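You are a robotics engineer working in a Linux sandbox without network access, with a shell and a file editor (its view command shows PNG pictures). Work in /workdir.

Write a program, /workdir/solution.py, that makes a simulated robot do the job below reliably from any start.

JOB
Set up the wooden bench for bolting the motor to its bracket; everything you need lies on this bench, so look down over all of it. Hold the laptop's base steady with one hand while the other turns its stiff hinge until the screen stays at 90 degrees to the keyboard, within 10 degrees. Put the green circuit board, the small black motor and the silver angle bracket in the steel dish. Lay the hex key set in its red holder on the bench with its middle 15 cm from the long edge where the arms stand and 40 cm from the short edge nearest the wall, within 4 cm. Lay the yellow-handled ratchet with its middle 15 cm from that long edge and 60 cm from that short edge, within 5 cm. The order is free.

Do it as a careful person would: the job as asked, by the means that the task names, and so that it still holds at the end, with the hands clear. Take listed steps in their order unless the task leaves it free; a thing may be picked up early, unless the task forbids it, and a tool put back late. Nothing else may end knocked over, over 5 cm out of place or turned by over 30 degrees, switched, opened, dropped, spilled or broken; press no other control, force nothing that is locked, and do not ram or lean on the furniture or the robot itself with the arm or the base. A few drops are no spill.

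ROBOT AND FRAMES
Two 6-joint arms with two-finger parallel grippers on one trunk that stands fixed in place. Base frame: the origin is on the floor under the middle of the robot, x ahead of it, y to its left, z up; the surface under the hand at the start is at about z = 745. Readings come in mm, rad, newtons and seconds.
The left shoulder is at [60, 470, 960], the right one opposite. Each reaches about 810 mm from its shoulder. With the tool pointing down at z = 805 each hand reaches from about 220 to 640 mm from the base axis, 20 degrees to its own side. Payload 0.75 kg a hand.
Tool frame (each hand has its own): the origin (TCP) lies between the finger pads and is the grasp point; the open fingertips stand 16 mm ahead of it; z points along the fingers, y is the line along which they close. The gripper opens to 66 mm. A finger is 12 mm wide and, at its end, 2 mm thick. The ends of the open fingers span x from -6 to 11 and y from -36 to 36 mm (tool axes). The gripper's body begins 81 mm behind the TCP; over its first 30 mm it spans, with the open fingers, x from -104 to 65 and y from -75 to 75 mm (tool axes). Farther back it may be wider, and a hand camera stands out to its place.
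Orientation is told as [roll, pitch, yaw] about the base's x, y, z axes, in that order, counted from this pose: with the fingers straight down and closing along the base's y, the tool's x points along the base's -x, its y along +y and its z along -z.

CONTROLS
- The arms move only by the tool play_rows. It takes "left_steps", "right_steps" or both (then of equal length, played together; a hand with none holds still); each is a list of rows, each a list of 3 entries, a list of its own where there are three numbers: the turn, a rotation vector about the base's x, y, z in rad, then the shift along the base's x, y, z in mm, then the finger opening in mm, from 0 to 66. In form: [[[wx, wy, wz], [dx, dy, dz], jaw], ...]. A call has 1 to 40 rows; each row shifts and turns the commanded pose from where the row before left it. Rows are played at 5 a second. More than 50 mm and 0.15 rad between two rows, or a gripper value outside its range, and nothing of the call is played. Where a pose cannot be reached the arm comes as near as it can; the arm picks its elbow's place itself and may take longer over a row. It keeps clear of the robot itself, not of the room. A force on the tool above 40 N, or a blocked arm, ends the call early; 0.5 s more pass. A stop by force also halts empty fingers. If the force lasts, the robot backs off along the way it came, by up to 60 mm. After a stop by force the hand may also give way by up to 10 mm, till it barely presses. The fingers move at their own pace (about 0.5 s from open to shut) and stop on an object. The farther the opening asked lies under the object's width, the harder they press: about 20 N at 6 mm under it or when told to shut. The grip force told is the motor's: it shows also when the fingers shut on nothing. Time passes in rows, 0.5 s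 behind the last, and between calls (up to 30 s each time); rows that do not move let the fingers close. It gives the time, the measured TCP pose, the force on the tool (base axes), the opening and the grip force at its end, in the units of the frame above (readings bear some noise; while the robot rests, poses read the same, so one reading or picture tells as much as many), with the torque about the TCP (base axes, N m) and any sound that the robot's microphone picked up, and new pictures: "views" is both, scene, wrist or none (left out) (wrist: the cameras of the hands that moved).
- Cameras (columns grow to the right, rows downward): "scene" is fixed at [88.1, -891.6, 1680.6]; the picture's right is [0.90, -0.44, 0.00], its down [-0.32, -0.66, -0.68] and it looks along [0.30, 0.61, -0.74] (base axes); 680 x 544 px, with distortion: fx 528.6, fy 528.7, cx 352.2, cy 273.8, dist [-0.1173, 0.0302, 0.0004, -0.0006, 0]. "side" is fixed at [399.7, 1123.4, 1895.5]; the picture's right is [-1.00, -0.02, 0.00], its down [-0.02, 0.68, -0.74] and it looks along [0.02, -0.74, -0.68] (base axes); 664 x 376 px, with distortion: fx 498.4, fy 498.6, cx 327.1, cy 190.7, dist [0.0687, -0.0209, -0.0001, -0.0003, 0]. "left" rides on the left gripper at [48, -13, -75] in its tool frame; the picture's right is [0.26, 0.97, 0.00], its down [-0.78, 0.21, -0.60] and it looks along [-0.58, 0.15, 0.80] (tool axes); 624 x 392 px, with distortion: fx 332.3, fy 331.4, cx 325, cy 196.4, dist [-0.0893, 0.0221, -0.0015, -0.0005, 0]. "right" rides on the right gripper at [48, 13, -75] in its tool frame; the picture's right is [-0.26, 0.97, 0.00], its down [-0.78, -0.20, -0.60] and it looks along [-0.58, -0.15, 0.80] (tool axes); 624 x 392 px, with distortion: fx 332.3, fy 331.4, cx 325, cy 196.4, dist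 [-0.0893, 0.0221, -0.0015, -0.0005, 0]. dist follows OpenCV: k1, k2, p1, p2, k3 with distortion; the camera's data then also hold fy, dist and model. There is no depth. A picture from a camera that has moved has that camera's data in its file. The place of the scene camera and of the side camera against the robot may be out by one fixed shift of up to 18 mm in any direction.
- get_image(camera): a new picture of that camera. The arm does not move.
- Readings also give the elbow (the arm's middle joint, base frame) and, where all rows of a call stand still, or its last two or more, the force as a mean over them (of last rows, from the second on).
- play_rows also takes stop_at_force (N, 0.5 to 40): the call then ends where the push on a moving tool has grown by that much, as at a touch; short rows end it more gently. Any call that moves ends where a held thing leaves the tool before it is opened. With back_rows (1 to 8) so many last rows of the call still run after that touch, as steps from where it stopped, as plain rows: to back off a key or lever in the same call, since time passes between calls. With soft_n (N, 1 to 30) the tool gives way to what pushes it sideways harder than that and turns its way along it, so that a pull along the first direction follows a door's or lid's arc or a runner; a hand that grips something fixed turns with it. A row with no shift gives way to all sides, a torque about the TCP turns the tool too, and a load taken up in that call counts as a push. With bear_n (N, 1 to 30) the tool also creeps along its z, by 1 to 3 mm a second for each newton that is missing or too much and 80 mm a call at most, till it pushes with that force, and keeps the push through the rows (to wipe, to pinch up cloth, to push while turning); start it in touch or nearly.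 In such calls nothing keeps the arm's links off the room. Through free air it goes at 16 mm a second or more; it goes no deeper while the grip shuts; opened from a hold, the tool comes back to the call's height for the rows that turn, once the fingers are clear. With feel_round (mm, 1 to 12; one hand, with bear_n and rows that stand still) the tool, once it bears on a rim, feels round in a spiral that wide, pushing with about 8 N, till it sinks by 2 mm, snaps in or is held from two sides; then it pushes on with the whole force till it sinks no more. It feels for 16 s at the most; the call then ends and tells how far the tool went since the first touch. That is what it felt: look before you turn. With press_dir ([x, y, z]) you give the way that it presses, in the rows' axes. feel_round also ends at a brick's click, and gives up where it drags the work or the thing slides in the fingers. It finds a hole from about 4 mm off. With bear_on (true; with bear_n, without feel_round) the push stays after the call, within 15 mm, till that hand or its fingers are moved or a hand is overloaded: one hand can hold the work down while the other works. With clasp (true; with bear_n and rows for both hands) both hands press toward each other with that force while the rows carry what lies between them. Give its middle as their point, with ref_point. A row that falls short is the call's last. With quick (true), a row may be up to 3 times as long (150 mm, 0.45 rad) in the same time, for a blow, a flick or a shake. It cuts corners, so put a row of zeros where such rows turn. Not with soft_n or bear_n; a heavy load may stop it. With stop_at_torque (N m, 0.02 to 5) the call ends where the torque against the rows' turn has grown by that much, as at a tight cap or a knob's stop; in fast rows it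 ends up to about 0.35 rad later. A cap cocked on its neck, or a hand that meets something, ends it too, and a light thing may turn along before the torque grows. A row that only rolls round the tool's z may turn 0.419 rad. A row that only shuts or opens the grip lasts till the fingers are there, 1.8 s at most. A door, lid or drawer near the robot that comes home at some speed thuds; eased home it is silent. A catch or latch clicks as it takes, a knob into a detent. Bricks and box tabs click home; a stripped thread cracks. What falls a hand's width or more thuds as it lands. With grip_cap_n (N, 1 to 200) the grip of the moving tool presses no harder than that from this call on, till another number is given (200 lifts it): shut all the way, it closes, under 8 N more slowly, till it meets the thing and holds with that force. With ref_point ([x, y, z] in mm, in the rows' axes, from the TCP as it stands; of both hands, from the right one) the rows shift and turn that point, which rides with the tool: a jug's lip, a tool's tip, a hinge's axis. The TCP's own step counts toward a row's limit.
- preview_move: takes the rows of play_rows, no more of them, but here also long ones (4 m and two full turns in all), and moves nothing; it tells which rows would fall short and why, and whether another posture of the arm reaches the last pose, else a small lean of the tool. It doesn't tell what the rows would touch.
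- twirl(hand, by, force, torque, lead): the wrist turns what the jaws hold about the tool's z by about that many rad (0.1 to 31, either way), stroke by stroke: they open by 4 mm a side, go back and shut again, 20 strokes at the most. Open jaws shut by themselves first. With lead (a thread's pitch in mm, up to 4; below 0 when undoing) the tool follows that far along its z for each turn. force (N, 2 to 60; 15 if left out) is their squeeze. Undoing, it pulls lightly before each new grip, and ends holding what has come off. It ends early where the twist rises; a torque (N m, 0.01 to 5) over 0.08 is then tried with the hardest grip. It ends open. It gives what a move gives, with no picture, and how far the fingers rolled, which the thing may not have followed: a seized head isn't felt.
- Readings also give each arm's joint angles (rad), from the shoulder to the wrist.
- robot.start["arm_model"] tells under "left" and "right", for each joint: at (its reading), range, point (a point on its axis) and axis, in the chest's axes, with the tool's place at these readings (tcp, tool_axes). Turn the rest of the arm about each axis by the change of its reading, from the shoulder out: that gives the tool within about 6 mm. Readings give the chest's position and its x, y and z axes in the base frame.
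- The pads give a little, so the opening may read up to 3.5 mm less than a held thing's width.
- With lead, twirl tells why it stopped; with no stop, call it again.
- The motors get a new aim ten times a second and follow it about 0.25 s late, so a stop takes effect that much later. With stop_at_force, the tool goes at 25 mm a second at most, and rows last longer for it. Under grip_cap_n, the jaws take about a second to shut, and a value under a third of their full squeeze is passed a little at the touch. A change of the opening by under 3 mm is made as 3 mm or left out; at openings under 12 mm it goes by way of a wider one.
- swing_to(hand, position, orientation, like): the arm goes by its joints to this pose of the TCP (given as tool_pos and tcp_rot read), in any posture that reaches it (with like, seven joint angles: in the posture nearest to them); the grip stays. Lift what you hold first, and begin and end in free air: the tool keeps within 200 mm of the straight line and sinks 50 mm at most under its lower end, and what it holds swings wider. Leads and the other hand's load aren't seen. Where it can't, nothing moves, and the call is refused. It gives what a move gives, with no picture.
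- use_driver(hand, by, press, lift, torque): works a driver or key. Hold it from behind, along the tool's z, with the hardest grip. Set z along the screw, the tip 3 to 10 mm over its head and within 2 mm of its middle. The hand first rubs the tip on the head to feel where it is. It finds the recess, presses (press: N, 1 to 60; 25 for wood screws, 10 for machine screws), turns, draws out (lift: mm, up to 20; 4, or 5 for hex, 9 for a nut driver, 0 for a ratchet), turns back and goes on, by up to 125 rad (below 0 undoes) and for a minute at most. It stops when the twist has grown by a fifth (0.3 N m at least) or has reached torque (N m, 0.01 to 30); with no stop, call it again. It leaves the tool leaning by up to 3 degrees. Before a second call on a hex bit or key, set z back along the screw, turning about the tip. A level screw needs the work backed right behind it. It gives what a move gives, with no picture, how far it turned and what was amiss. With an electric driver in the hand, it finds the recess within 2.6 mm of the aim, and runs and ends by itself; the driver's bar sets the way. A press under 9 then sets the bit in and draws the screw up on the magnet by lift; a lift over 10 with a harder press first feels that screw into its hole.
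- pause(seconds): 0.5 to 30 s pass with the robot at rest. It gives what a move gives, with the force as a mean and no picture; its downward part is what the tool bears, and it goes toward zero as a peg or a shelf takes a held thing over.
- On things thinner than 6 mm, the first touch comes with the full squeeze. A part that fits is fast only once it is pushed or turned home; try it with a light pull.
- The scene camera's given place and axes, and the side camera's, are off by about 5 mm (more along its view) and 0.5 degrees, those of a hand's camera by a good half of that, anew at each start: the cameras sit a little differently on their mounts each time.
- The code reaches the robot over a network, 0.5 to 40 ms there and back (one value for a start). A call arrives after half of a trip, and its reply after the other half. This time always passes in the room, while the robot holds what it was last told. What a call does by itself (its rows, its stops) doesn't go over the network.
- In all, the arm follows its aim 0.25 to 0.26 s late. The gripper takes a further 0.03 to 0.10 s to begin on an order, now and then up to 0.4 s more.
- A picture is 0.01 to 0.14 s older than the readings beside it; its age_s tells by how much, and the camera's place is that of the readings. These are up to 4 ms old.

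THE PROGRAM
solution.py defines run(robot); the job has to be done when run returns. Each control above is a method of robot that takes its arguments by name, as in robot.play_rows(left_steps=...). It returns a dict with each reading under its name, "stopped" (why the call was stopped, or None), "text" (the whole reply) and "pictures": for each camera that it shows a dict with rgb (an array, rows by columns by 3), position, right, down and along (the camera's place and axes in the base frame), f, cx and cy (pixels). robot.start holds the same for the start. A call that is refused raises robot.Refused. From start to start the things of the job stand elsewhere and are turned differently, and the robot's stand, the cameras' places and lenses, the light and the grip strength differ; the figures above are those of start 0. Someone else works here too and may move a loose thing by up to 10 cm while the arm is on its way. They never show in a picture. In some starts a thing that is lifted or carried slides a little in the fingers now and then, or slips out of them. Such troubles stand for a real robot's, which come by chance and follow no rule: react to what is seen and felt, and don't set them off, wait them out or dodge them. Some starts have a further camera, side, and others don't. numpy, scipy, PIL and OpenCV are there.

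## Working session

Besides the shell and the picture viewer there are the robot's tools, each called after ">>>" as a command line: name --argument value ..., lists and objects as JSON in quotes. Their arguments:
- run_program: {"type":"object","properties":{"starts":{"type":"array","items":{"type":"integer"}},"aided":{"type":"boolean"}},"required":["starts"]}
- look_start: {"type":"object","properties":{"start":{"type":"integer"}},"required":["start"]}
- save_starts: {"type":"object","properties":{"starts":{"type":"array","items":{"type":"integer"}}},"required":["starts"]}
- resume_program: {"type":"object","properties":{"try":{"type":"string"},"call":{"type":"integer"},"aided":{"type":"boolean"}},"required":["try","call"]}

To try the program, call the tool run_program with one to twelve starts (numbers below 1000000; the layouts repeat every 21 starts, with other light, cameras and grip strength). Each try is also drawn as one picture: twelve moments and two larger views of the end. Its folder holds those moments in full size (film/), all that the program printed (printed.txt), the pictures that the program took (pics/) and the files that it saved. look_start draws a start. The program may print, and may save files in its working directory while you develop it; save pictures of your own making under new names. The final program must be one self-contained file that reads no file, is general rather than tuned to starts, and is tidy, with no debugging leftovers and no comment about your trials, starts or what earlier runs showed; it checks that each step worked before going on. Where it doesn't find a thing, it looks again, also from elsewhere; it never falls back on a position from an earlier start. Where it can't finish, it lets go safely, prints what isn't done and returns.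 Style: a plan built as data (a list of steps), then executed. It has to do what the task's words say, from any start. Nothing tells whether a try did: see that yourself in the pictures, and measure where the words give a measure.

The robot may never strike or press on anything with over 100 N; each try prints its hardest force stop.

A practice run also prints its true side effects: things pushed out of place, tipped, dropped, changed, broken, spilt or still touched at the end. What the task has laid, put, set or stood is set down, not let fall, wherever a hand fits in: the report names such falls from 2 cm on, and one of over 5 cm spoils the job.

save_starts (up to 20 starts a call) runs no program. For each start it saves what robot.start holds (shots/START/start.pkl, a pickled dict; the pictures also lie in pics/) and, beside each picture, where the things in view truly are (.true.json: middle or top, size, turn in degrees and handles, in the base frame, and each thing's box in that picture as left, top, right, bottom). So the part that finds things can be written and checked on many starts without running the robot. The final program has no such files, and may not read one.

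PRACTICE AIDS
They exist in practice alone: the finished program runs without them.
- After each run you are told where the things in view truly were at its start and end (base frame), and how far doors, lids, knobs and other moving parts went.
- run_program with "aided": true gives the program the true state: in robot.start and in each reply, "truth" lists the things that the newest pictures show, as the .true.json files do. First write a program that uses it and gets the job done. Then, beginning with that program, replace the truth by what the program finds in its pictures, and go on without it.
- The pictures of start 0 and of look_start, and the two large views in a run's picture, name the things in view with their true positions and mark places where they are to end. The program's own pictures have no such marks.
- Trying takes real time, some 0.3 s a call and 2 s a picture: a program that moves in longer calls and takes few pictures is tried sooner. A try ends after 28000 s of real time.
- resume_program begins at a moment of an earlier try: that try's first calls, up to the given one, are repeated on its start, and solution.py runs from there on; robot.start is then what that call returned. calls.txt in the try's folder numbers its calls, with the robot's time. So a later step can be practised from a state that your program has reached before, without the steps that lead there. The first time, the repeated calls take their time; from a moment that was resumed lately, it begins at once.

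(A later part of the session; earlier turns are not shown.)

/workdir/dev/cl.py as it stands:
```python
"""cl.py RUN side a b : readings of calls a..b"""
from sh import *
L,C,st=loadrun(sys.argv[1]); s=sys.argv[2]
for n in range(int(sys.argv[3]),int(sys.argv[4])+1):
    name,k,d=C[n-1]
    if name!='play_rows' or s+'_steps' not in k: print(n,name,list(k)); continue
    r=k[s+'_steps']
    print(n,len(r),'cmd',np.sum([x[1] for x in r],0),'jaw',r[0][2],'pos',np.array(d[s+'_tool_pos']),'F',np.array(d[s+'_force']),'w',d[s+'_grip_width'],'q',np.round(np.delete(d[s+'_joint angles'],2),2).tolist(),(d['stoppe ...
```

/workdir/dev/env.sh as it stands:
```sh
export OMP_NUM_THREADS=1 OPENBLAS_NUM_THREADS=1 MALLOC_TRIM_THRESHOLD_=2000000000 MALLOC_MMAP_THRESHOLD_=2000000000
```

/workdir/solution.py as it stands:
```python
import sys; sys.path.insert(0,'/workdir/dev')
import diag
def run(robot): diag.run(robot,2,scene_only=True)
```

>>> run_program --starts '[395,314,315,316,317,318,319,320,321,322,323,324]' --aided true

```text
start 395: the program ran to its end; ended at 723 s after 263 calls; force stops 2, the hardest at 40 N; side effects: none; picture: runs/033_start395/film.png
truly, at the start (base frame, mm): laptop middle [641.0, 296.0, 754.0], turned -130.0 degrees; laptop lid middle [489.0, 421.0, 857.0], turned to 130.3 degrees (shut 0.0, open 135.0); driver board middle [392.0, 201.0, 754.0], turned 29.0 degrees; steel parts dish middle [329.0, 390.0, 767.0], turned -120.0 degrees; stepper motor middle [435.0, -22.0, 774.0], turned -93.0 degrees; angle bracket middle [486.0, 110.0, 760.0], turned -6.0 degrees; hex key set middle [234.0, 104.0, 759.0], turned -174.0 degrees; packing bench top [566.0, 177.0, 745.0], turned -45.0 degrees; ratchet middle [629.0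, -133.0, 761.0], turned -45.0 degrees
truly, at the end (base frame, mm): laptop middle [629.0, 271.0, 754.0], turned -131.0 degrees; laptop lid middle [538.0, 350.0, 887.0], turned to 89.7 degrees (shut 0.0, open 135.0); driver board middle [326.0, 379.0, 758.0], turned 153.0 degrees; steel parts dish middle [329.0, 387.0, 767.0], turned -120.0 degrees; stepper motor middle [344.0, 414.0, 779.0], turned -118.0 degrees; angle bracket middle [322.0, 370.0, 782.0], turned -118.0 degrees; hex key set middle [359.0, 138.0, 759.0], turned 135.0 degrees; packing bench top [566.0, 177.0, 745.0], turned -45.0 degrees; ratchet middle [503.0, -2.0, 761.0], turned 0.0 degrees
truly, parts that move: laptop lid turns from 0 (shut) to 135 (open) degrees: 130.3 at the start, 89.7 to 135 on the way, 89.7 at the end; laptop power button slides from 0 (shut) to 2 (open) mm: -0 at the start, -0 to -0 on the way, -0 at the end
[38 127s] !! turn the laptop's screen to 90 degrees: the angle bracket lies otherwise than planned
[240 665s] !! lay the ratchet at its place: the ratchet lies otherwise than planned
[263 715s] end; cpu 260 wall 1642

start 314: the program ran to its end; ended at 422 s after 168 calls; force stops 1, the hardest at 40 N; side effects: none; picture: runs/033_start314/film.png
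truly, at the start (base frame, mm): laptop middle [668.0, -114.0, 754.0], turned -72.0 degrees; laptop lid middle [481.0, -174.0, 857.0], turned to 130.3 degrees (shut 0.0, open 135.0); driver board middle [345.0, 40.0, 754.0], turned -51.0 degrees; steel parts dish middle [455.0, 218.0, 767.0], turned 115.0 degrees; stepper motor middle [223.0, -161.0, 774.0], turned -87.0 degrees; angle bracket middle [309.0, -174.0, 760.0], turned 141.0 degrees; hex key set middle [294.0, 307.0, 759.0], turned -5.0 degrees; packing bench top [475.0, -125.0, 745.0], turned -90.0 degrees; ratchet middle [390.0, -429.0, 761.0], turned 33.0 degrees
truly, at the end (base frame, mm): laptop middle [668.0, -114.0, 754.0], turned -72.0 degrees; laptop lid middle [556.0, -150.0, 887.0], turned to 88.7 degrees (shut 0.0, open 135.0); driver board middle [458.0, 203.0, 760.0], turned 1.0 degrees; steel parts dish middle [457.0, 214.0, 767.0], turned 115.0 degrees; stepper motor middle [457.0, 240.0, 779.0], turned 91.0 degrees; angle bracket middle [462.0, 198.0, 784.0], turned 91.0 degrees; hex key set middle [307.0, -8.0, 759.0], turned -91.0 degrees; packing bench top [475.0, -125.0, 745.0], turned -90.0 degrees; ratchet middle [303.0, -203.0, 761.0], turned -59.0 degrees
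truly, parts that move: laptop lid turns from 0 (shut) to 135 (open) degrees: 130.3 at the start, 88.7 to 130.5 on the way, 88.7 at the end; laptop power button slides from 0 (shut) to 2 (open) mm: -0 at the start, -0 to -0 on the way, -0 at the end
[168 415s] end; cpu 129 wall 877

start 315: the program ran to its end; ended at 442 s after 163 calls; force stops 0; side effects: none; picture: runs/033_start315/film.png
truly, at the start (base frame, mm): laptop middle [671.0, -146.0, 754.0], turned -78.0 degrees; laptop lid middle [479.0, -188.0, 857.0], turned to 130.3 degrees (shut 0.0, open 135.0); driver board middle [365.0, 43.0, 754.0], turned -126.0 degrees; steel parts dish middle [535.0, 221.0, 767.0], turned -14.0 degrees; stepper motor middle [417.0, -145.0, 774.0], turned 14.0 degrees; angle bracket middle [470.0, -75.0, 760.0], turned 93.0 degrees; hex key set middle [251.0, 92.0, 759.0], turned -9.0 degrees; packing bench top [525.0, -75.0, 745.0], turned -90.0 degrees; ratchet middle [410.0, -452.0, 761.0], turned 154.0 degrees
truly, at the end (base frame, mm): laptop middle [671.0, -146.0, 754.0], turned -78.0 degrees; laptop lid middle [561.0, -170.0, 886.0], turned to 86.3 degrees (shut 0.0, open 135.0); driver board middle [544.0, 227.0, 758.0], turned -31.0 degrees; steel parts dish middle [537.0, 221.0, 767.0], turned -17.0 degrees; stepper motor middle [526.0, 193.0, 779.0], turned -121.0 degrees; angle bracket middle [558.0, 229.0, 782.0], turned 65.0 degrees; hex key set middle [353.0, 47.0, 759.0], turned 90.0 degrees; packing bench top [525.0, -75.0, 745.0], turned -90.0 degrees; ratchet middle [346.0, -151.0, 761.0], turned 149.0 degrees
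truly, parts that move: laptop lid turns from 0 (shut) to 135 (open) degrees: 130.3 at the start, 86.3 to 130.5 on the way, 86.3 at the end; laptop power button slides from 0 (shut) to 2 (open) mm: -0 at the start, -0 to -0 on the way, -0 at the end
[36 149s] !! put the circuit board in the dish: the fingers have missed the circuit board: they are 39 mm apart
[163 435s] end; cpu 144 wall 866

start 316: the program ran to its end; ended at 456 s after 174 calls; force stops 0; side effects: none; picture: runs/033_start316/film.png
truly, at the start (base frame, mm): laptop middle [671.0, -120.0, 754.0], turned -124.0 degrees; laptop lid middle [508.0, -10.0, 857.0], turned to 130.3 degrees (shut 0.0, open 135.0); driver board middle [367.0, 38.0, 754.0], turned -120.0 degrees; steel parts dish middle [566.0, 217.0, 767.0], turned -175.0 degrees; stepper motor middle [276.0, -322.0, 774.0], turned -157.0 degrees; angle bracket middle [263.0, -99.0, 760.0], turned -153.0 degrees; hex key set middle [362.0, 302.0, 759.0], turned 55.0 degrees; packing bench top [525.0, -125.0, 745.0], turned -90.0 degrees; ratchet middle [356.0, -417.0, 761.0], turned 74.0 degrees
truly, at the end (base frame, mm): laptop middle [671.0, -120.0, 754.0], turned -124.0 degrees; laptop lid middle [575.0, -55.0, 886.0], turned to 87.5 degrees (shut 0.0, open 135.0); driver board middle [560.0, 225.0, 758.0], turned 60.0 degrees; steel parts dish middle [568.0, 219.0, 767.0], turned -176.0 degrees; stepper motor middle [594.0, 204.0, 779.0], turned 152.0 degrees; angle bracket middle [560.0, 224.0, 782.0], turned 62.0 degrees; hex key set middle [360.0, -3.0, 759.0], turned 59.0 degrees; packing bench top [525.0, -125.0, 745.0], turned -90.0 degrees; ratchet middle [356.0, -197.0, 761.0], turned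 -135.0 degrees
truly, parts that move: laptop lid turns from 0 (shut) to 135 (open) degrees: 130.3 at the start, 87.5 to 130.5 on the way, 87.5 at the end
[50 182s] !! put the motor in the dish: the motor lies otherwise than planned
[94 271s] !! put the angle bracket in the dish: the angle bracket lies otherwise than planned
[174 449s] end; cpu 143 wall 915

start 317: the program ran to its end; ended at 645 s after 242 calls; force stops 0; side effects: none; picture: runs/033_start317/film.png
truly, at the start (base frame, mm): laptop middle [715.0, -204.0, 754.0], turned -94.0 degrees; laptop lid middle [519.0, -191.0, 857.0], turned to 130.3 degrees (shut 0.0, open 135.0); driver board middle [357.0, -182.0, 754.0], turned 80.0 degrees; steel parts dish middle [553.0, 153.0, 767.0], turned 111.0 degrees; stepper motor middle [450.0, -321.0, 774.0], turned 113.0 degrees; angle bracket middle [505.0, -254.0, 760.0], turned 92.0 degrees; hex key set middle [343.0, 40.0, 759.0], turned -52.0 degrees; ratchet middle [325.0, -471.0, 761.0], turned 165.0 degrees
truly, at the end (base frame, mm): laptop middle [715.0, -204.0, 754.0], turned -94.0 degrees; laptop lid middle [591.0, -196.0, 886.0], turned to 91.4 degrees (shut 0.0, open 135.0); driver board middle [544.0, 153.0, 758.0], turned -90.0 degrees; steel parts dish middle [554.0, 153.0, 767.0], turned 111.0 degrees; stepper motor middle [584.0, 151.0, 779.0], turned -2.0 degrees; angle bracket middle [544.0, 141.0, 794.0], turned -2.0 degrees; hex key set middle [404.0, -97.0, 759.0], turned -75.0 degrees; packing bench top [575.0, -225.0, 745.0], turned -90.0 degrees; ratchet middle [399.0, -303.0, 761.0], turned -150.0 degrees
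truly, parts that move: laptop lid turns from 0 (shut) to 135 (open) degrees: 130.3 at the start, 91.4 to 130.5 on the way, 91.4 at the end; laptop power button slides from 0 (shut) to 2 (open) mm: -0 at the start, -0 to -0 on the way, -0 at the end
[60 233s] !! put the circuit board in the dish: the circuit board lies otherwise than planned
[161 480s] !! put the angle bracket in the dish: the angle bracket lies otherwise than planned
[242 639s] end; cpu 178 wall 1173

start 318: the program ran to its end; ended at 564 s after 206 calls; force stops 0; side effects: none; picture: runs/033_start318/film.png
truly, at the start (base frame, mm): laptop middle [695.0, -172.0, 754.0], turned -8.0 degrees; laptop lid middle [667.0, -367.0, 857.0], turned to 130.3 degrees (shut 0.0, open 135.0); driver board middle [402.0, 41.0, 754.0], turned -158.0 degrees; steel parts dish middle [391.0, 235.0, 767.0], turned -157.0 degrees; stepper motor middle [459.0, -267.0, 774.0], turned 68.0 degrees; angle bracket middle [450.0, -91.0, 760.0], turned -25.0 degrees; hex key set middle [274.0, 43.0, 759.0], turned -154.0 degrees; packing bench top [525.0, -125.0, 745.0], turned -90.0 degrees; ratchet middle [475.0, -532.0, 761.0], turned -70.0 degrees
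truly, at the end (base frame, mm): laptop middle [695.0, -172.0, 754.0], turned -8.0 degrees; laptop lid middle [679.0, -287.0, 886.0], turned to 87.8 degrees (shut 0.0, open 135.0); driver board middle [387.0, 229.0, 758.0], turned 105.0 degrees; steel parts dish middle [392.0, 234.0, 767.0], turned -156.0 degrees; stepper motor middle [422.0, 240.0, 779.0], turned 13.0 degrees; angle bracket middle [383.0, 219.0, 782.0], turned 13.0 degrees; hex key set middle [352.0, 1.0, 759.0], turned -60.0 degrees; packing bench top [525.0, -125.0, 745.0], turned -90.0 degrees; ratchet middle [347.0, -201.0, 761.0], turned -135.0 degrees
truly, parts that move: laptop lid turns from 0 (shut) to 135 (open) degrees: 130.3 at the start, 87.8 to 130.6 on the way, 87.8 at the end; laptop power button slides from 0 (shut) to 2 (open) mm: -0 at the start, -0 to -0 on the way, -0 at the end
[137 376s] !! lay the ratchet at its place: what the right hand held has slipped
[155 424s] !! lay the ratchet at its place: what the right hand held has slipped
[174 491s] !! lay the ratchet at its place: what the right hand held has slipped
[206 558s] end; cpu 196 wall 1114

start 319: the program ran to its end; ended at 643 s after 249 calls; force stops 0; side effects: none; picture: runs/033_start319/film.png
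truly, at the start (base frame, mm): laptop middle [669.0, -113.0, 754.0], turned -8.0 degrees; laptop lid middle [641.0, -308.0, 857.0], turned to 130.3 degrees (shut 0.0, open 135.0); driver board middle [370.0, 81.0, 754.0], turned -39.0 degrees; steel parts dish middle [548.0, 253.0, 767.0], turned 147.0 degrees; stepper motor middle [375.0, -264.0, 774.0], turned -124.0 degrees; angle bracket middle [390.0, -163.0, 760.0], turned 70.0 degrees; hex key set middle [230.0, 274.0, 759.0], turned -74.0 degrees; packing bench top [525.0, -75.0, 745.0], turned -90.0 degrees; ratchet middle [391.0, -413.0, 761.0], turned 38.0 degrees; laptop power button middle [506.0, -191.0, 764.0], slid to -0.0 (shut 0.0, open 2.0)
truly, at the end (base frame, mm): laptop middle [669.0, -113.0, 754.0], turned -8.0 degrees; laptop lid middle [651.0, -236.0, 886.0], turned to 91.4 degrees (shut 0.0, open 135.0); driver board middle [550.0, 236.0, 760.0], turned -2.0 degrees; steel parts dish middle [551.0, 248.0, 767.0], turned 148.0 degrees; stepper motor middle [561.0, 282.0, 782.0], turned 90.0 degrees; angle bracket middle [554.0, 228.0, 784.0], turned 90.0 degrees; hex key set middle [350.0, 40.0, 759.0], turned 67.0 degrees; packing bench top [525.0, -75.0, 745.0], turned -90.0 degrees; ratchet middle [351.0, -147.0, 761.0], turned 45.0 degrees
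truly, parts that move: laptop lid turns from 0 (shut) to 135 (open) degrees: 130.3 at the start, 91.4 to 130.6 on the way, 91.4 at the end; laptop power button slides from 0 (shut) to 2 (open) mm: -0 at the start, -0 to -0 on the way, -0 at the end
[70 262s] !! put the motor in the dish: the motor lies otherwise than planned
[79 281s] !! put the motor in the dish: what the right hand held has slipped
[99 324s] !! put the motor in the dish: what the right hand held has slipped
[195 511s] !! lay the hex key set at its place: the fingers have missed the hex key set: they are 41 mm apart
[205 536s] !! lay the hex key set at its place: the fingers have missed the hex key set: they are 41 mm apart
[249 636s] end; cpu 193 wall 1204

start 320: the program ran to its end; ended at 349 s after 127 calls; force stops 0; side effects: none; picture: runs/033_start320/film.png
truly, at the start (base frame, mm): laptop middle [665.0, 128.0, 754.0], turned -10.0 degrees; laptop lid middle [633.0, -66.0, 857.0], turned to 130.3 degrees (shut 0.0, open 135.0); driver board middle [384.0, 286.0, 754.0], turned -28.0 degrees; steel parts dish middle [513.0, 389.0, 767.0], turned -92.0 degrees; stepper motor middle [422.0, 36.0, 774.0], turned -77.0 degrees; angle bracket middle [381.0, -30.0, 760.0], turned 102.0 degrees; hex key set middle [260.0, 225.0, 759.0], turned 54.0 degrees; packing bench top [525.0, 25.0, 745.0], turned -90.0 degrees; ratchet middle [501.0, -353.0, 761.0], turned 103.0 degrees
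truly, at the end (base frame, mm): laptop middle [665.0, 128.0, 754.0], turned -10.0 degrees; laptop lid middle [645.0, 9.0, 887.0], turned to 89.6 degrees (shut 0.0, open 135.0); driver board middle [513.0, 376.0, 760.0], turned -1.0 degrees; steel parts dish middle [513.0, 388.0, 767.0], turned -92.0 degrees; stepper motor middle [513.0, 418.0, 779.0], turned 0.0 degrees; angle bracket middle [521.0, 369.0, 784.0], turned 90.0 degrees; hex key set middle [353.0, 146.0, 759.0], turned 60.0 degrees; packing bench top [525.0, 25.0, 745.0], turned -90.0 degrees; ratchet middle [359.0, -53.0, 761.0], turned -45.0 degrees
truly, parts that move: laptop lid turns from 0 (shut) to 135 (open) degrees: 130.3 at the start, 89.6 to 130.6 on the way, 89.6 at the end; laptop power button slides from 0 (shut) to 2 (open) mm: -0 at the start, -0 to -0 on the way, -0 at the end
[127 340s] end; cpu 131 wall 801

start 321: the program ran to its end; ended at 697 s after 257 calls; force stops 1, the hardest at 40 N; side effects: none; picture: runs/033_start321/film.png
truly, at the start (base frame, mm): laptop middle [606.0, -140.0, 754.0], turned -90.0 degrees; laptop lid middle [409.0, -141.0, 857.0], turned to 130.3 degrees (shut 0.0, open 135.0); driver board middle [288.0, 7.0, 754.0], turned 90.0 degrees; steel parts dish middle [481.0, 279.0, 767.0], turned 2.0 degrees; stepper motor middle [331.0, -82.0, 774.0], turned -132.0 degrees; angle bracket middle [358.0, 11.0, 760.0], turned 2.0 degrees; hex key set middle [265.0, 230.0, 759.0], turned 175.0 degrees; packing bench top [525.0, -75.0, 745.0], turned -90.0 degrees; ratchet middle [394.0, -325.0, 761.0], turned 65.0 degrees
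truly, at the end (base frame, mm): laptop middle [607.0, -140.0, 754.0], turned -90.0 degrees; laptop lid middle [481.0, -140.0, 886.0], turned to 92.4 degrees (shut 0.0, open 135.0); driver board middle [480.0, 290.0, 759.0], turned -165.0 degrees; steel parts dish middle [481.0, 281.0, 767.0], turned 1.0 degrees; stepper motor middle [495.0, 257.0, 779.0], turned -167.0 degrees; angle bracket middle [478.0, 296.0, 784.0], turned -74.0 degrees; hex key set middle [352.0, 49.0, 759.0], turned -91.0 degrees; packing bench top [525.0, -75.0, 745.0], turned -90.0 degrees; ratchet middle [347.0, -158.0, 761.0], turned -58.0 degrees
truly, parts that move: laptop lid turns from 0 (shut) to 135 (open) degrees: 130.3 at the start, 92.4 to 130.3 on the way, 92.4 at the end; laptop power button slides from 0 (shut) to 2 (open) mm: -0 at the start, -0 to -0 on the way, -0 at the end
[36 153s] !! turn the laptop's screen to 90 degrees: the hand has not come to rest on the laptop's base
[42 170s] !! turn the laptop's screen to 90 degrees: the hand has not come to rest on the laptop's base
[48 188s] !! turn the laptop's screen to 90 degrees: the hand has not come to rest on the laptop's base
[54 205s] !! turn the laptop's screen to 90 degrees: the hand has not come to rest on the laptop's base
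[60 222s] !! turn the laptop's screen to 90 degrees: the hand has not come to rest on the laptop's base
[66 240s] !! turn the laptop's screen to 90 degrees: the hand has not come to rest on the laptop's base
[72 257s] !! turn the laptop's screen to 90 degrees: the hand has not come to rest on the laptop's base
[81 276s] !! turn the laptop's screen to 90 degrees: the hand has not come to rest on the laptop's base
[90 296s] !! turn the laptop's screen to 90 degrees: the hand has not come to rest on the laptop's base
[136 425s] !! put the circuit board in the dish: what the left hand held has slipped
[156 470s] !! put the circuit board in the dish: no clear way for the left hand
[177 509s] !! put the motor in the dish: the motor lies otherwise than planned
[257 690s] end; cpu 264 wall 1510

start 322: the program ran to its end; ended at 435 s after 166 calls; force stops 1, the hardest at 52 N; side effects: none; picture: runs/033_start322/film.png
truly, at the start (base frame, mm): laptop middle [630.0, -130.0, 754.0], turned -90.0 degrees; laptop lid middle [433.0, -130.0, 857.0], turned to 130.3 degrees (shut 0.0, open 135.0); driver board middle [252.0, -52.0, 754.0], turned 36.0 degrees; steel parts dish middle [538.0, 217.0, 767.0], turned -126.0 degrees; stepper motor middle [364.0, -269.0, 774.0], turned 94.0 degrees; angle bracket middle [393.0, -179.0, 760.0], turned 128.0 degrees; hex key set middle [290.0, 147.0, 759.0], turned -101.0 degrees; packing bench top [525.0, -125.0, 745.0], turned -90.0 degrees; ratchet middle [435.0, -386.0, 761.0], turned 151.0 degrees
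truly, at the end (base frame, mm): laptop middle [630.0, -130.0, 754.0], turned -90.0 degrees; laptop lid middle [503.0, -130.0, 886.0], turned to 92.9 degrees (shut 0.0, open 135.0); driver board middle [538.0, 205.0, 760.0], turned 149.0 degrees; steel parts dish middle [539.0, 215.0, 767.0], turned -124.0 degrees; stepper motor middle [559.0, 235.0, 779.0], turned -120.0 degrees; angle bracket middle [543.0, 200.0, 784.0], turned 149.0 degrees; hex key set middle [353.0, -7.0, 759.0], turned -60.0 degrees; packing bench top [525.0, -125.0, 745.0], turned -90.0 degrees; ratchet middle [351.0, -205.0, 761.0], turned -46.0 degrees
truly, parts that move: laptop lid turns from 0 (shut) to 135 (open) degrees: 130.3 at the start, 92.9 to 130.5 on the way, 92.9 at the end; laptop power button slides from 0 (shut) to 2 (open) mm: -0 at the start, -0 to -0 on the way, -0 at the end
[166 428s] end; cpu 141 wall 855

start 323: the program ran to its end; ended at 441 s after 176 calls; force stops 0; side effects: none; picture: runs/033_start323/film.png
truly, at the start (base frame, mm): laptop middle [702.0, -234.0, 754.0], turned -93.0 degrees; laptop lid middle [506.0, -223.0, 857.0], turned to 130.3 degrees (shut 0.0, open 135.0); driver board middle [418.0, -27.0, 754.0], turned 92.0 degrees; steel parts dish middle [430.0, 197.0, 767.0], turned -10.0 degrees; stepper motor middle [479.0, -345.0, 774.0], turned 59.0 degrees; angle bracket middle [354.0, -226.0, 760.0], turned 48.0 degrees; hex key set middle [289.0, 110.0, 759.0], turned 111.0 degrees; packing bench top [525.0, -175.0, 745.0], turned -90.0 degrees; ratchet middle [299.0, -422.0, 761.0], turned -56.0 degrees
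truly, at the end (base frame, mm): laptop middle [702.0, -234.0, 754.0], turned -93.0 degrees; laptop lid middle [586.0, -227.0, 886.0], turned to 87.7 degrees (shut 0.0, open 135.0); driver board middle [422.0, 200.0, 758.0], turned 60.0 degrees; steel parts dish middle [430.0, 197.0, 767.0], turned -10.0 degrees; stepper motor middle [456.0, 181.0, 779.0], turned -122.0 degrees; angle bracket middle [419.0, 197.0, 782.0], turned 59.0 degrees; hex key set middle [360.0, -52.0, 759.0], turned -86.0 degrees; packing bench top [525.0, -175.0, 745.0], turned -90.0 degrees; ratchet middle [352.0, -254.0, 761.0], turned -44.0 degrees
truly, parts that move: laptop lid turns from 0 (shut) to 135 (open) degrees: 130.3 at the start, 87.7 to 130.5 on the way, 87.7 at the end
[70 219s] !! put the motor in the dish: the motor lies otherwise than planned
[74 225s] !! put the motor in the dish: the motor lies otherwise than planned
[176 434s] end; cpu 131 wall 890

start 324: the program ran to its end; ended at 363 s after 129 calls; force stops 1, the hardest at 40 N; side effects: none; picture: runs/033_start324/film.png
truly, at the start (base frame, mm): laptop middle [647.0, 103.0, 754.0], turned -8.0 degrees; laptop lid middle [621.0, -92.0, 857.0], turned to 130.3 degrees (shut 0.0, open 135.0); driver board middle [293.0, 289.0, 754.0], turned -25.0 degrees; steel parts dish middle [461.0, 428.0, 767.0], turned 164.0 degrees; stepper motor middle [270.0, -109.0, 774.0], turned -16.0 degrees; angle bracket middle [225.0, 86.0, 760.0], turned 166.0 degrees; hex key set middle [286.0, 430.0, 759.0], turned -97.0 degrees; packing bench top [475.0, 75.0, 745.0], turned -90.0 degrees; ratchet middle [488.0, -273.0, 761.0], turned 3.0 degrees; laptop power button middle [485.0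, 24.0, 764.0], slid to -0.0 (shut 0.0, open 2.0)
truly, at the end (base frame, mm): laptop middle [647.0, 103.0, 754.0], turned -8.0 degrees; laptop lid middle [631.0, -19.0, 886.0], turned to 90.9 degrees (shut 0.0, open 135.0); driver board middle [451.0, 436.0, 758.0], turned 61.0 degrees; steel parts dish middle [460.0, 430.0, 767.0], turned 163.0 degrees; stepper motor middle [486.0, 415.0, 779.0], turned 60.0 degrees; angle bracket middle [453.0, 434.0, 782.0], turned 61.0 degrees; hex key set middle [298.0, 194.0, 759.0], turned 90.0 degrees; packing bench top [475.0, 75.0, 745.0], turned -90.0 degrees; ratchet middle [305.0, -3.0, 761.0], turned 59.0 degrees
truly, parts that move: laptop lid turns from 0 (shut) to 135 (open) degrees: 130.3 at the start, 90.9 to 130.6 on the way, 90.9 at the end; laptop power button slides from 0 (shut) to 2 (open) mm: -0 at the start, -0 to -0 on the way, -0 at the end
[129 356s] end; cpu 128 wall 781
```

```bash
cd /workdir && cp dev/solution_030.py solution.py && . dev/env.sh && echo 321 && sed -n 1,60p runs/033_start321/log.txt | cut -c1-230; echo 322; grep -n -B6 -A6 STOP runs/033_start322/log.txt | cut -c1-230
```

```text
321
[4 9s]  measure lap:1,-0,1°,lid134/130
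[4 9s] furniture 1 ben:4,-1,0° lap:1,-0,1°,lid134/130
[6 26s]   calibrate l 0.69 J[-0.9 -0.2  0.1  2.2 -0.   1.1] B[-3.  0.  1.] [ 3.5 -1.2 -2.2] ben:0,-2,0° lap:-1,-1,1°,lid134/130
[9 34s]   calibrate r 0.30 J[-0.5  0.4 -0.9  1.1  2.1  2.2] B[-7.  1.  2.] [ 5.8  0.6 -3.3] ben:0,-2,0° lap:-1,-1,1°,lid134/130
[9 34s] loose 3 dis:-1,-1,0° hex key set:none boa:-1,-1,0° ratchet:none mot:-1,2,24°!! angle bracket:none
[12 52s]   calibrate l 0.73 J[-1.  -0.2  0.2  2.2 -0.   1.1] B[-3. -0.  0.] [ 3.5 -1.2 -2.2] ben:-0,-1,0° lap:-2,-0,1°,lid134/130
[15 63s]   calibrate r FAILED J[-0.5  0.4 -0.9  1.2  2.1  2.2] B[-7.  2.  2.] [ 5.8  0.6 -3.3] ben:-0,-1,0° lap:-2,-0,1°,lid134/130
[17 70s]   calibrate r FAILED J[-0.5  0.4 -0.9  1.2  2.1  2.2] B[-7.  2.  2.] [ 5.8  0.6 -3.3] ben:-0,-1,0° lap:-2,-0,1°,lid134/130
[19 75s]   calibrate r 0.38 J[-1.9 -1.2 -0.6  0.3  2.3  1.2] B[0. 8. 6.] [ 5.8  0.6 -3.3] ben:-0,-2,0° lap:-2,-0,1°,lid134/130
[19 75s] loose 5 hex key set:none ratchet:none bra:-2,-1,-2°
[22 92s]   calibrate l 0.65 J[-0.8 -0.3  0.2  2.2  0.1  1.2] B[-3. -0.  0.] [ 3.5 -1.2 -2.2] ben:-0,-2,0° lap:-1,-0,1°,lid134/130
[25 104s]   calibrate r FAILED J[-1.9 -1.3 -0.6  0.3  2.3  1.2] B[1. 7. 6.] [ 5.8  0.6 -3.3] ben:-0,-2,0° lap:-1,-0,1°,lid134/130
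[27 109s]   calibrate r FAILED J[-1.9 -1.3 -0.6  0.3  2.3  1.2] B[1. 7. 6.] [ 5.8  0.6 -3.3] ben:-0,-2,0° lap:-1,-0,1°,lid134/130
[29 114s]   calibrate r 0.54 J[-1.2 -0.8 -1.1 -0.5  2.1  1.9] B[-5.  8.  6.] [ 5.8  0.6 -3.3] ben:-0,-3,0° lap:-2,-0,1°,lid134/130
[29 114s] loose 7 key:-3,-1,2° rat:207,-276,119°!!
[29 114s] lid holder right [ 656. -292.  779.] lean 35 spot [-103.3  210.     0. ] lean 50
[30 129s]    STOP stopped in row 12 (right hand): the force on the tool passed its limit at 40 N (the readings are from after th
[32 137s]  measure lap:-2,-0,1°,lid126/126
[33 137s]   calibrate r FAILED J[-1.2 -0.8 -1.2 -0.5  2.1  1.9] B[-5.  8.  6.] [ 5.8  0.6 -3.3] ben:-0,-3,0° lap:-2,-0,1°,lid126/126
[36 153s] !! turn the laptop's screen to 90 degrees: the hand has not come to rest on the laptop's base
[36 153s] lid holder right [ 656. -292.  779.] lean 35 spot [-51.7 210.    0. ] lean 80
[38 156s]  measure lap:-2,-0,1°,lid126/126
[39 156s]   calibrate r 0.35 J[-0.9 -0.8 -1.  -0.7  2.2  2.1] B[-4. 10.  5.] [ 5.8  0.6 -3.3] ben:-0,-3,0° lap:-2,-1,1°,lid126/126
[42 170s] !! turn the laptop's screen to 90 degrees: the hand has not come to rest on the laptop's base
[42 170s] lid holder right [ 656. -293.  779.] lean 35 spot [-51.7 210.    0. ] lean 80
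[44 173s]  measure lap:-2,-1,1°,lid126/127
[45 173s]   calibrate r 0.32 J[-0.8 -0.8 -1.  -0.8  2.1  2. ] B[-4. 10.  4.] [ 5.8  0.6 -3.3] ben:-0,-3,0° lap:-2,-1,1°,lid126/127
[48 188s] !! turn the laptop's screen to 90 degrees: the hand has not come to rest on the laptop's base
[48 188s] lid holder right [ 656. -293.  779.] lean 35 spot [-51.7 210.    0. ] lean 80
[50 190s]  measure lap:-2,-1,1°,lid126/127
[51 190s]   calibrate r FAILED J[-0.8 -0.8 -1.  -0.8  2.1  2. ] B[-4. 10.  4.] [ 5.8  0.6 -3.3] ben:-0,-3,0° lap:-2,-1,1°,lid126/127
[54 205s] !! turn the laptop's screen to 90 degrees: the hand has not come to rest on the laptop's base
[54 205s] lid holder right [ 656. -293.  779.] lean 35 spot [-51.7 210.    0. ] lean 80
[56 208s]  measure lap:-2,-1,1°,lid126/127
[57 208s]   calibrate r 0.36 J[-0.8 -0.8 -1.1 -0.9  2.1  2. ] B[-4. 10.  4.] [ 5.8  0.6 -3.3] ben:-0,-3,0° lap:-2,-1,1°,lid126/127
[60 222s] !! turn the laptop's screen to 90 degrees: the hand has not come to rest on the laptop's base
[60 222s] lid holder right [ 656. -293.  779.] lean 35 spot [-51.7 210.    0. ] lean 80
[62 224s]  measure lap:-3,-1,1°,lid126/127
[63 224s]   calibrate r 0.36 J[-0.9 -0.9 -1.2 -0.7  2.2  2. ] B[-4.  9.  4.] [ 5.8  0.6 -3.3] ben:-0,-3,0° lap:-3,-1,1°,lid126/127
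[66 240s] !! turn the laptop's screen to 90 degrees: the hand has not come to rest on the laptop's base
[66 240s] lid holder right [ 656. -293.  779.] lean 35 spot [-51.7 210.    0. ] lean 80
[68 242s]  measure lap:-3,-1,1°,lid126/127
[69 242s]   calibrate r 0.38 J[-0.8 -0.7 -1.1 -1.   2.1  2. ] B[-4. 10.  3.] [ 5.8  0.6 -3.3] ben:-0,-3,0° lap:-3,-1,1°,lid126/127
[72 257s] !! turn the laptop's screen to 90 degrees: the hand has not come to rest on the laptop's base
[73 258s]   let go right [ 660. -295.  801.] 11.8
[75 262s] lid holder right [ 656. -293.  779.] lean 35 spot [-103.3  210.     0. ] lean 65
[77 264s]  measure lap:-3,-1,1°,lid126/127
[78 264s]   calibrate r FAILED J[-0.8 -0.7 -1.1 -1.   2.1  2. ] B[-4. 10.  3.] [ 5.8  0.6 -3.3] ben:-0,-3,0° lap:-3,-1,1°,lid126/127
[81 276s] !! turn the laptop's screen to 90 degrees: the hand has not come to rest on the laptop's base
[82 278s]   let go right [ 662. -294.  801.] 11.8
[84 281s] lid holder right [ 656. -293.  779.] lean 35 spot [-103.3  210.     0. ] lean 65
[86 284s]  measure lap:-3,-1,0°,lid126/128
[87 284s]   calibrate r FAILED J[-0.8 -0.7 -1.1 -1.   2.1  2. ] B[-4. 10.  3.] [ 5.8  0.6 -3.3] ben:-0,-3,0° lap:-3,-1,0°,lid126/128
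[90 296s] !! turn the laptop's screen to 90 degrees: the hand has not come to rest on the laptop's base
[91 298s]   let go right [ 666. -293.  801.] 11.8
[93 301s] lid holder right [ 656. -293.  779.] lean 35 spot [-103.3  210.     0. ] lean 65
[95 303s]  measure lap:-3,-1,0°,lid127/128
[96 303s]   calibrate r 0.30 J[-0.8 -0.7 -1.2 -1.   2.1  2. ] B[-4. 10.  3.] [ 5.8  0.6 -3.3] ben:-0,-3,0° lap:-3,-1,0°,lid127/128
[101 320s]   calibrate l 0.51 J[-1.  -0.5 -0.2  2.   0.5  0.9] B[-3. -2. -1.] [ 3.5 -1.2 -2.2] ben:0,-3,0° lap:-2,-1,0°,lid127/128
[103 327s]  measure lap:-2,-1,0°,lid93/93
322
49-[142 370s]   inspect l key:-5,2,0° m 1.44 s 0.67 J[ 1.1  0.7 -1.  -1.7 -1.9 -0.7] B[-12.   6.  -1.]
50-[142 370s]  put ([353.0, -7.0, 759.0], -60.0, 0, [745.0, 773.0])
51-[142 370s] move ratchet right final lean 14 roll 0 [ 349. -200.    0.] 315
52-[145 385s]   inspect r rat:-2,5,1° m 1.36 s 0.57 J[-0.7 -0.2 -0.   3.4 -0.1 -1.2] B[-3. -0.  0.]
53-[147 389s]   inspect r rat:-2,4,1° m 1.25 s 0.43 J[-0.7 -0.3  0.   3.4 -0.1 -1.1] B[-3.  0.  0.]
54-[152 399s]  took w 22.4 off [ 2.1  1.1 -1.5]
55:[158 417s]    STOP stopped in row 1 (right hand): the force on the tool passed its limit at 52 N (the readings are from after the
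56-[162 422s]   inspect r rat:-4,4,1° m 1.40 s 0.61 J[-0.6 -0.2 -0.1  3.4  0.1 -1.1] B[-3.  0. -0.]
57-[162 422s]  put ([351.0, -205.0, 761.0], -46.0, 0, [745.0, 777.0])
58-[164 428s]  measure lap:-3,4,0°,lid93/93
59-[165 428s]  measure key:-5,2,0°
60-[166 428s]  measure rat:-5,5,1°
61-[166 428s] end; cpu 141 wall 855
```

```bash
cd /workdir && . dev/env.sh && grep -n -A16 "move angle bracket" runs/033_start317/log.txt | cut -c1-220 | tail -32; for s in 314 324; do grep -n -B3 -A3 STOP runs/033_start$s/log.txt | cut -c1-200; done
```

```text
66:[158 468s] move angle bracket right relay lean 0 roll 0 [ 315. -125.    0.] 300
67-[161 480s]   inspect r bra:-2,-3,1° m 0.69 s 0.52 J[ 2.1  0.   1.  -7.4  1.2 -2.4] B[9. 4. 3.]
68-[161 480s] !! put the angle bracket in the dish: the angle bracket lies otherwise than planned
69:[161 480s] move angle bracket right relay lean 14 roll 0 [ 315. -125.    0.] 300
70-[163 483s]   inspect r bra:-2,-4,-0° m 1.68 s 0.74 J[ 2.2  0.   0.9 -7.6  1.5 -2.2] B[8. 4. 3.]
71-[165 486s]   inspect r bra:-2,-4,-0° m 1.68 s 0.63 J[ 2.2 -0.   0.9 -7.7  1.5 -2.1] B[8. 4. 3.]
72-[170 495s]  took w 2.0 off [-0.9  0.7 -0.5]
73-[179 514s]   inspect r bra:-2,-4,0° m 1.54 s 0.59 J[ 2.3 -0.1  1.  -7.6  1.6 -2.1] B[8. 2. 2.]
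74-[179 514s]  put ([319.0, -117.0, 760.0], -60.0, 0, [745.0, 775.0])
75:[179 514s] move angle bracket left final lean 27 roll 0 [536. 151.  22.] 360
76-[182 522s]   inspect l bra:-1,-2,-0° m 1.73 s 0.79 J[-1.4  0.2 -0.7  4.6 -0.9  1.8] B[-7.  4.  2.]
77-[184 525s]   inspect l bra:-1,-2,-0° m 1.71 s 0.74 J[-1.4  0.2 -0.6  4.6 -0.9  1.8] B[-6.  4.  2.]
78-[189 534s]  took w 2.0 off [ 1.9 -1.6  0.3]
79-[191 539s]   inspect l dis:3,1,0° m 1.03 s 0.32 J[-1.5  0.2 -0.8  4.6 -0.8  1.9] B[-7.  5.  1.]
80-[199 552s]   inspect l dis:1,2,0° m 1.56 s 0.51 J[-1.5  0.2 -0.8  4.4 -0.7  1.9] B[-7.  5.  1.]
81-[199 552s]  put ([544.0, 141.0, 794.0], -2.0, 38, [767.0, 821.0])
82-[199 552s] move hex key set right final lean 14 roll 0 [ 400. -100.    0.] 105
83-[202 566s]   inspect r key:-1,-2,-1° m 1.50 s 0.56 J[ 2.4 -0.1  0.9 -7.6  1.7 -2. ] B[8. 4. 2.]
84-[204 568s]   inspect r key:-1,-2,-1° m 1.58 s 0.59 J[ 2.4 -0.1  0.9 -7.6  1.7 -1.9] B[8. 4. 2.]
85-[210 578s]  took w 35.5 off [-1.4  0.2 -1.6]
86-[220 596s]   inspect r key:-1,-2,-0° m 1.45 s 0.51 J[ 2.4 -0.1  0.9 -7.5  1.8 -1.9] B[8. 5. 2.]
87-[220 596s]  put ([404.0, -97.0, 759.0], -75.0, 0, [745.0, 773.0])
88-[220 596s] move ratchet right final lean 14 roll 0 [ 399. -300.    0.] 210
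89-[222 605s]   inspect r rat:1,-1,-1° m 1.20 s 0.41 J[ 2.7 -0.   0.6 -7.5  1.7 -1.7] B[11.  4.  2.]
90-[224 609s]   inspect r rat:0,-1,-1° m 1.11 s 0.37 J[ 2.7 -0.   0.7 -7.5  1.7 -1.7] B[10.  4.  3.]
91-[229 619s]  took w 22.2 off [ 1.7  1.9 -1.6]
52-[147 376s]   inspect r rat:-4,-2,1° m 1.27 s 0.53 J[ 0.5 -0.4  0.3 -0.4 -1.4 -2.8] B[-6. -2. -0.]
53-[149 380s]   inspect r rat:-5,-2,1° m 1.12 s 0.49 J[ 0.4 -0.3  0.3 -0.4 -1.3 -2.8] B[-6. -2. -1.]
54-[154 391s]  took w 22.4 off [-3.4  1.1 -0.9]
55:[159 401s]    STOP stopped in row 5 (right hand): the force on the tool passed its limit at 40 N (the readings are from after the
56-[164 408s]   inspect r rat:-4,1,-0° m 1.24 s 0.56 J[ 0.4 -0.3  0.3 -0.4 -1.4 -2.8] B[-5. -2. -1.]
57-[164 408s]  put ([303.0, -203.0, 761.0], -59.0, 0, [745.0, 777.0])
58-[166 415s]  measure lap:-2,-1,-0°,lid92/89
19-[47 161s] move motor left final lean 14 roll 0 [478. 418.   4.] 60
20-[49 171s]   inspect l mot:-1,2,1° m 1.53 s 0.54 J[-0.3 -0.8  1.   1.3 -2.4 -0.7] B[-6.  2. -1.]
21-[51 174s]   inspect l mot:-2,-0,2° m 1.60 s 0.26 J[-0.3 -0.8  0.8  1.5 -2.3 -0.6] B[-7.  4. -1.]
22:[57 184s]    STOP stopped in row 3 (left hand): the force on the tool passed its limit at 40 N (the readings are from after the 
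23-[57 184s]  took w 33.4 off [-0.5  2.3 -1.7]
24-[59 190s]   inspect l dis:-6,2,0° m 1.16 s 0.79 J[-0.4 -0.9  1.1  1.6 -2.3 -0.6] B[-8.  4. -2.]
25-[67 204s]   inspect l dis:-6,2,0° m 1.57 s 0.67 J[-0.4 -0.9  1.1  1.6 -2.3 -0.6] B[-8.  4. -3.]
```

```bash
cd /workdir/dev && . ./env.sh && python cl.py 033_start321 right 29 42 | cut -c1-220; python cl.py 033_start321 right 96 100 | cut -c1-220; sed -n 60,100p ../runs/033_start321/log.txt | cut -c1-200; python sh.py 033_start321 9 15 17 19 25 29 33 39 96
```

```text
29 get_image ['camera']
30 22 cmd [ 609.5 -269.4 -264.8] jaw 0.0 pos [348.6  -0.7 983.6] F [3.1 3.8 3.5] w 0.0 q [0.88, 0.56, 1.06, 0.4, 1.34, -0.33] stopped in row 12 (right hand): the forc
31 38 cmd [ 304.1 -291.6 -186.5] jaw 0.0 pos [ 649.1 -290.7  801. ] F [-7.6 -1.6  4.5] w 0.0 q [0.16, 0.89, 1.16, 0.65, 0.79, -1.28] 
32 get_image ['camera']
33 get_image ['camera']
34 6 cmd [11.7  4.6 -6.5] jaw 0.0 pos [ 660.9 -289.8  794.4] F [-6.3 -2.1  4.4] w 0.0 q [0.15, 0.92, 1.12, 0.67, 0.76, -1.3] 
35 7 cmd [-12.3  -1.7 -34.3] jaw 0.0 pos [ 657.  -290.3  786.1] F [-17.6  -5.7  21.4] w 0.0 q [0.15, 0.93, 1.15, 0.69, 0.74, -1.3] 
36 10 cmd [0. 0. 0.] jaw 0.0 pos [ 656.8 -290.2  786.3] F [-5.1 -1.7 15.2] w 0.0 q [0.16, 0.92, 1.15, 0.68, 0.74, -1.29] 
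37 5 cmd [ 8.5  2.6 49.4] jaw 0.0 pos [ 650.1 -290.4  789.2] F [-1.6 -0.4 -8.4] w 0.0 q [0.16, 0.92, 1.13, 0.62, 0.81, -1.25] 
38 get_image ['camera']
39 get_image ['camera']
40 5 cmd [ 4.2 -9.9 -8.9] jaw 0.0 pos [ 659.  -295.4  793.6] F [15.7  1.9 -3. ] w 0.0 q [0.15, 0.92, 1.14, 0.66, 0.76, -1.29] 
41 7 cmd [ -0.7   0.1 -32.7] jaw 0.0 pos [ 661.6 -295.2  786.2] F [-20.5  -3.7  13.6] w 0.0 q [0.14, 0.94, 1.13, 0.69, 0.75, -1.32] 
42 10 cmd [0. 0. 0.] jaw 0.0 pos [ 662.1 -294.9  786.2] F [-22.1  -4.   15.5] w 0.0 q [0.14, 0.94, 1.13, 0.69, 0.75, -1.32] 
96 get_image ['camera']
97 6 cmd [  4.2  -0.  -24.3] jaw 0.0 pos [ 656.9 -294.7  793.8] F [-18.8  -4.    5.4] w 0.0 q [0.15, 0.92, 1.14, 0.67, 0.77, -1.28] 
98 6 cmd [ -6.6  -6.7 -27.2] jaw 0.0 pos [ 656.4 -296.   786.3] F [-8.2 -1.2 16. ] w 0.0 q [0.14, 0.92, 1.15, 0.7, 0.75, -1.31] 
99 10 cmd [0. 0. 0.] jaw 0.0 pos [ 656.4 -296.   786.3] F [ 1.9 -0.4 14.6] w 0.0 q [0.14, 0.92, 1.16, 0.7, 0.75, -1.31] 
100 play_rows ['left_steps']
[103 327s]  measure lap:-2,-1,0°,lid93/93
[109 351s]  measure lap:-2,-1,0°,lid93/92
[109 351s] move circuit board left final lean 0 roll 0 [482. 262.   4.] 195
[111 363s]   inspect l boa:-2,-0,0° m 1.62 s 0.79 J[-0.8  0.3 -1.   2.   1.2  1. ] B[-4. -1. -3.]
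[113 366s]   inspect l boa:-2,-0,0° m 1.58 s 0.62 J[-0.8  0.4 -1.   2.1  1.2  1. ] B[-4. -1. -3.]
[118 375s]  took w 28.9 off [ 1.5  1.3 -2.8]
[119 381s]    STOP stopped in row 19 (left hand): the held thing left the tool; the commanded pose is now the measured one
[120 382s]   let go left [462. 214. 868.] 11.8
[125 393s]   calibrate l 0.75 J[-0.8  0.5 -1.3  2.2  1.   1.2] B[-3.  1. -2.] [ 3.5 -1.2 -2.2] ben:-0,-2,0° lap:-1,-0,0°,lid93/92
[128 400s]   calibrate r 0.32 J[-0.2 -0.3 -1.4 -0.9  1.3  2.7] B[4. 7. 0.] [ 5.8  0.6 -3.3] ben:-0,-1,0° lap:-1,0,0°,lid93/92
[128 400s] loose 3 circuit board:none rat:-2,-1,-0°
[131 410s]   calibrate l 0.74 J[-0.9  0.6 -1.3  2.3  1.1  1.2] B[-3.  1. -2.] [ 3.5 -1.2 -2.2] ben:-0,-2,0° lap:-1,-0,0°,lid93/92
[134 419s]   calibrate r FAILED J[-0.2 -0.3 -1.4 -0.9  1.3  2.7] B[4. 6. 0.] [ 5.8  0.6 -3.3] ben:-0,-2,0° lap:-1,-0,0°,lid93/92
[136 425s]   calibrate r 0.57 J[-0.1  0.1 -1.4 -1.1  1.7  2.7] B[6. 5. 2.] [ 5.8  0.6 -3.3] ben:-0,-1,0° lap:-1,-0,0°,lid93/92
[136 425s] loose 5 boa:-2,0,0°
[136 425s] !! put the circuit board in the dish: what the left hand held has slipped
[136 425s] move circuit board left final lean 29 roll 11 [476. 295.   4.] 195
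[139 437s]   inspect l boa:-1,-1,0° m 1.56 s 0.82 J[-0.9  0.4 -1.3  2.3  1.2  1.2] B[-3.  2. -2.]
[141 440s]   inspect l boa:-1,-1,0° m 1.62 s 0.75 J[-0.8  0.4 -1.2  2.2  1.1  1.2] B[-3.  1. -2.]
[146 449s]  took w 30.3 off [-2.3  1.  -0.3]
[156 470s]   inspect l boa:-2,0,0° m 1.59 s 0.82 J[-0.8  0.4 -1.3  2.1  1.2  1.1] B[-3.  2. -1.]
[156 470s]  put ([443.0, 184.0, 754.0], 179.0, 0, [745.0, 763.0])
[156 470s] !! put the circuit board in the dish: no clear way for the left hand
[156 470s] move circuit board left final lean 29 roll 11 [476. 295.   4.] 195
[158 475s]   inspect l boa:-2,-0,0° m 1.66 s 0.83 J[-0.7  0.4 -1.2  2.1  1.2  1.1] B[-3.  2. -1.]
[160 478s]   inspect l boa:-2,-0,0° m 1.67 s 0.80 J[-0.7  0.4 -1.3  2.   1.1  1.1] B[-3.  2. -2.]
[165 486s]  took w 30.3 off [-0.9  0.8 -0.1]
[167 490s]   inspect l dis:-1,-1,0° m 1.14 s 0.73 J[-0.7  0.4 -1.3  2.   1.1  1.2] B[-4.  2. -2.]
[175 503s]   inspect l dis:-1,-2,0° m 1.40 s 0.33 J[-0.7  0.4 -1.3  1.9  1.2  1.2] B[-3.  2. -2.]
[175 503s]  put ([480.0, 293.0, 760.0], -165.0, 3, [749.0, 771.0])
[175 503s] move motor left final lean 27 roll 0 [492. 254.   4.] 466
[177 509s]   inspect l mot:-4,-6,4° m 1.51 s 0.66 J[-0.8  0.5 -1.5  2.3  1.2  1.3] B[-5.  3. -2.]
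[177 509s] !! put the motor in the dish: the motor lies otherwise than planned
[177 509s] move motor left final lean 27 roll 0 [492. 254.   4.] 376
[179 513s]   inspect l mot:3,-5,4° m 1.52 s 0.65 J[-0.7  0.4 -1.5  2.2  1.1  1.3] B[-5.  3. -2.]
[181 516s]   inspect l mot:2,-5,4° m 1.49 s 0.50 J[-0.7  0.4 -1.5  2.2  1.1  1.3] B[-4.  3. -2.]
[187 526s]  took w 33.7 off [ 0.1  0.6 -1.3]
[189 538s]   inspect l dis:-0,-2,0° m 1.17 s 0.76 J[-0.7  0.3 -1.3  2.1  1.1  1.3] B[-5.  2. -3.]
[197 551s]   inspect l dis:-0,-2,0° m 1.66 s 0.45 J[-0.7  0.4 -1.3  2.1  1.1  1.3] B[-4.  2. -3.]
[197 551s]  put ([495.0, 258.0, 779.0], -166.0, 3, [749.0, 809.0])
[197 551s] move angle bracket left final lean 14 roll 0 [475. 298.  22.] 286
```

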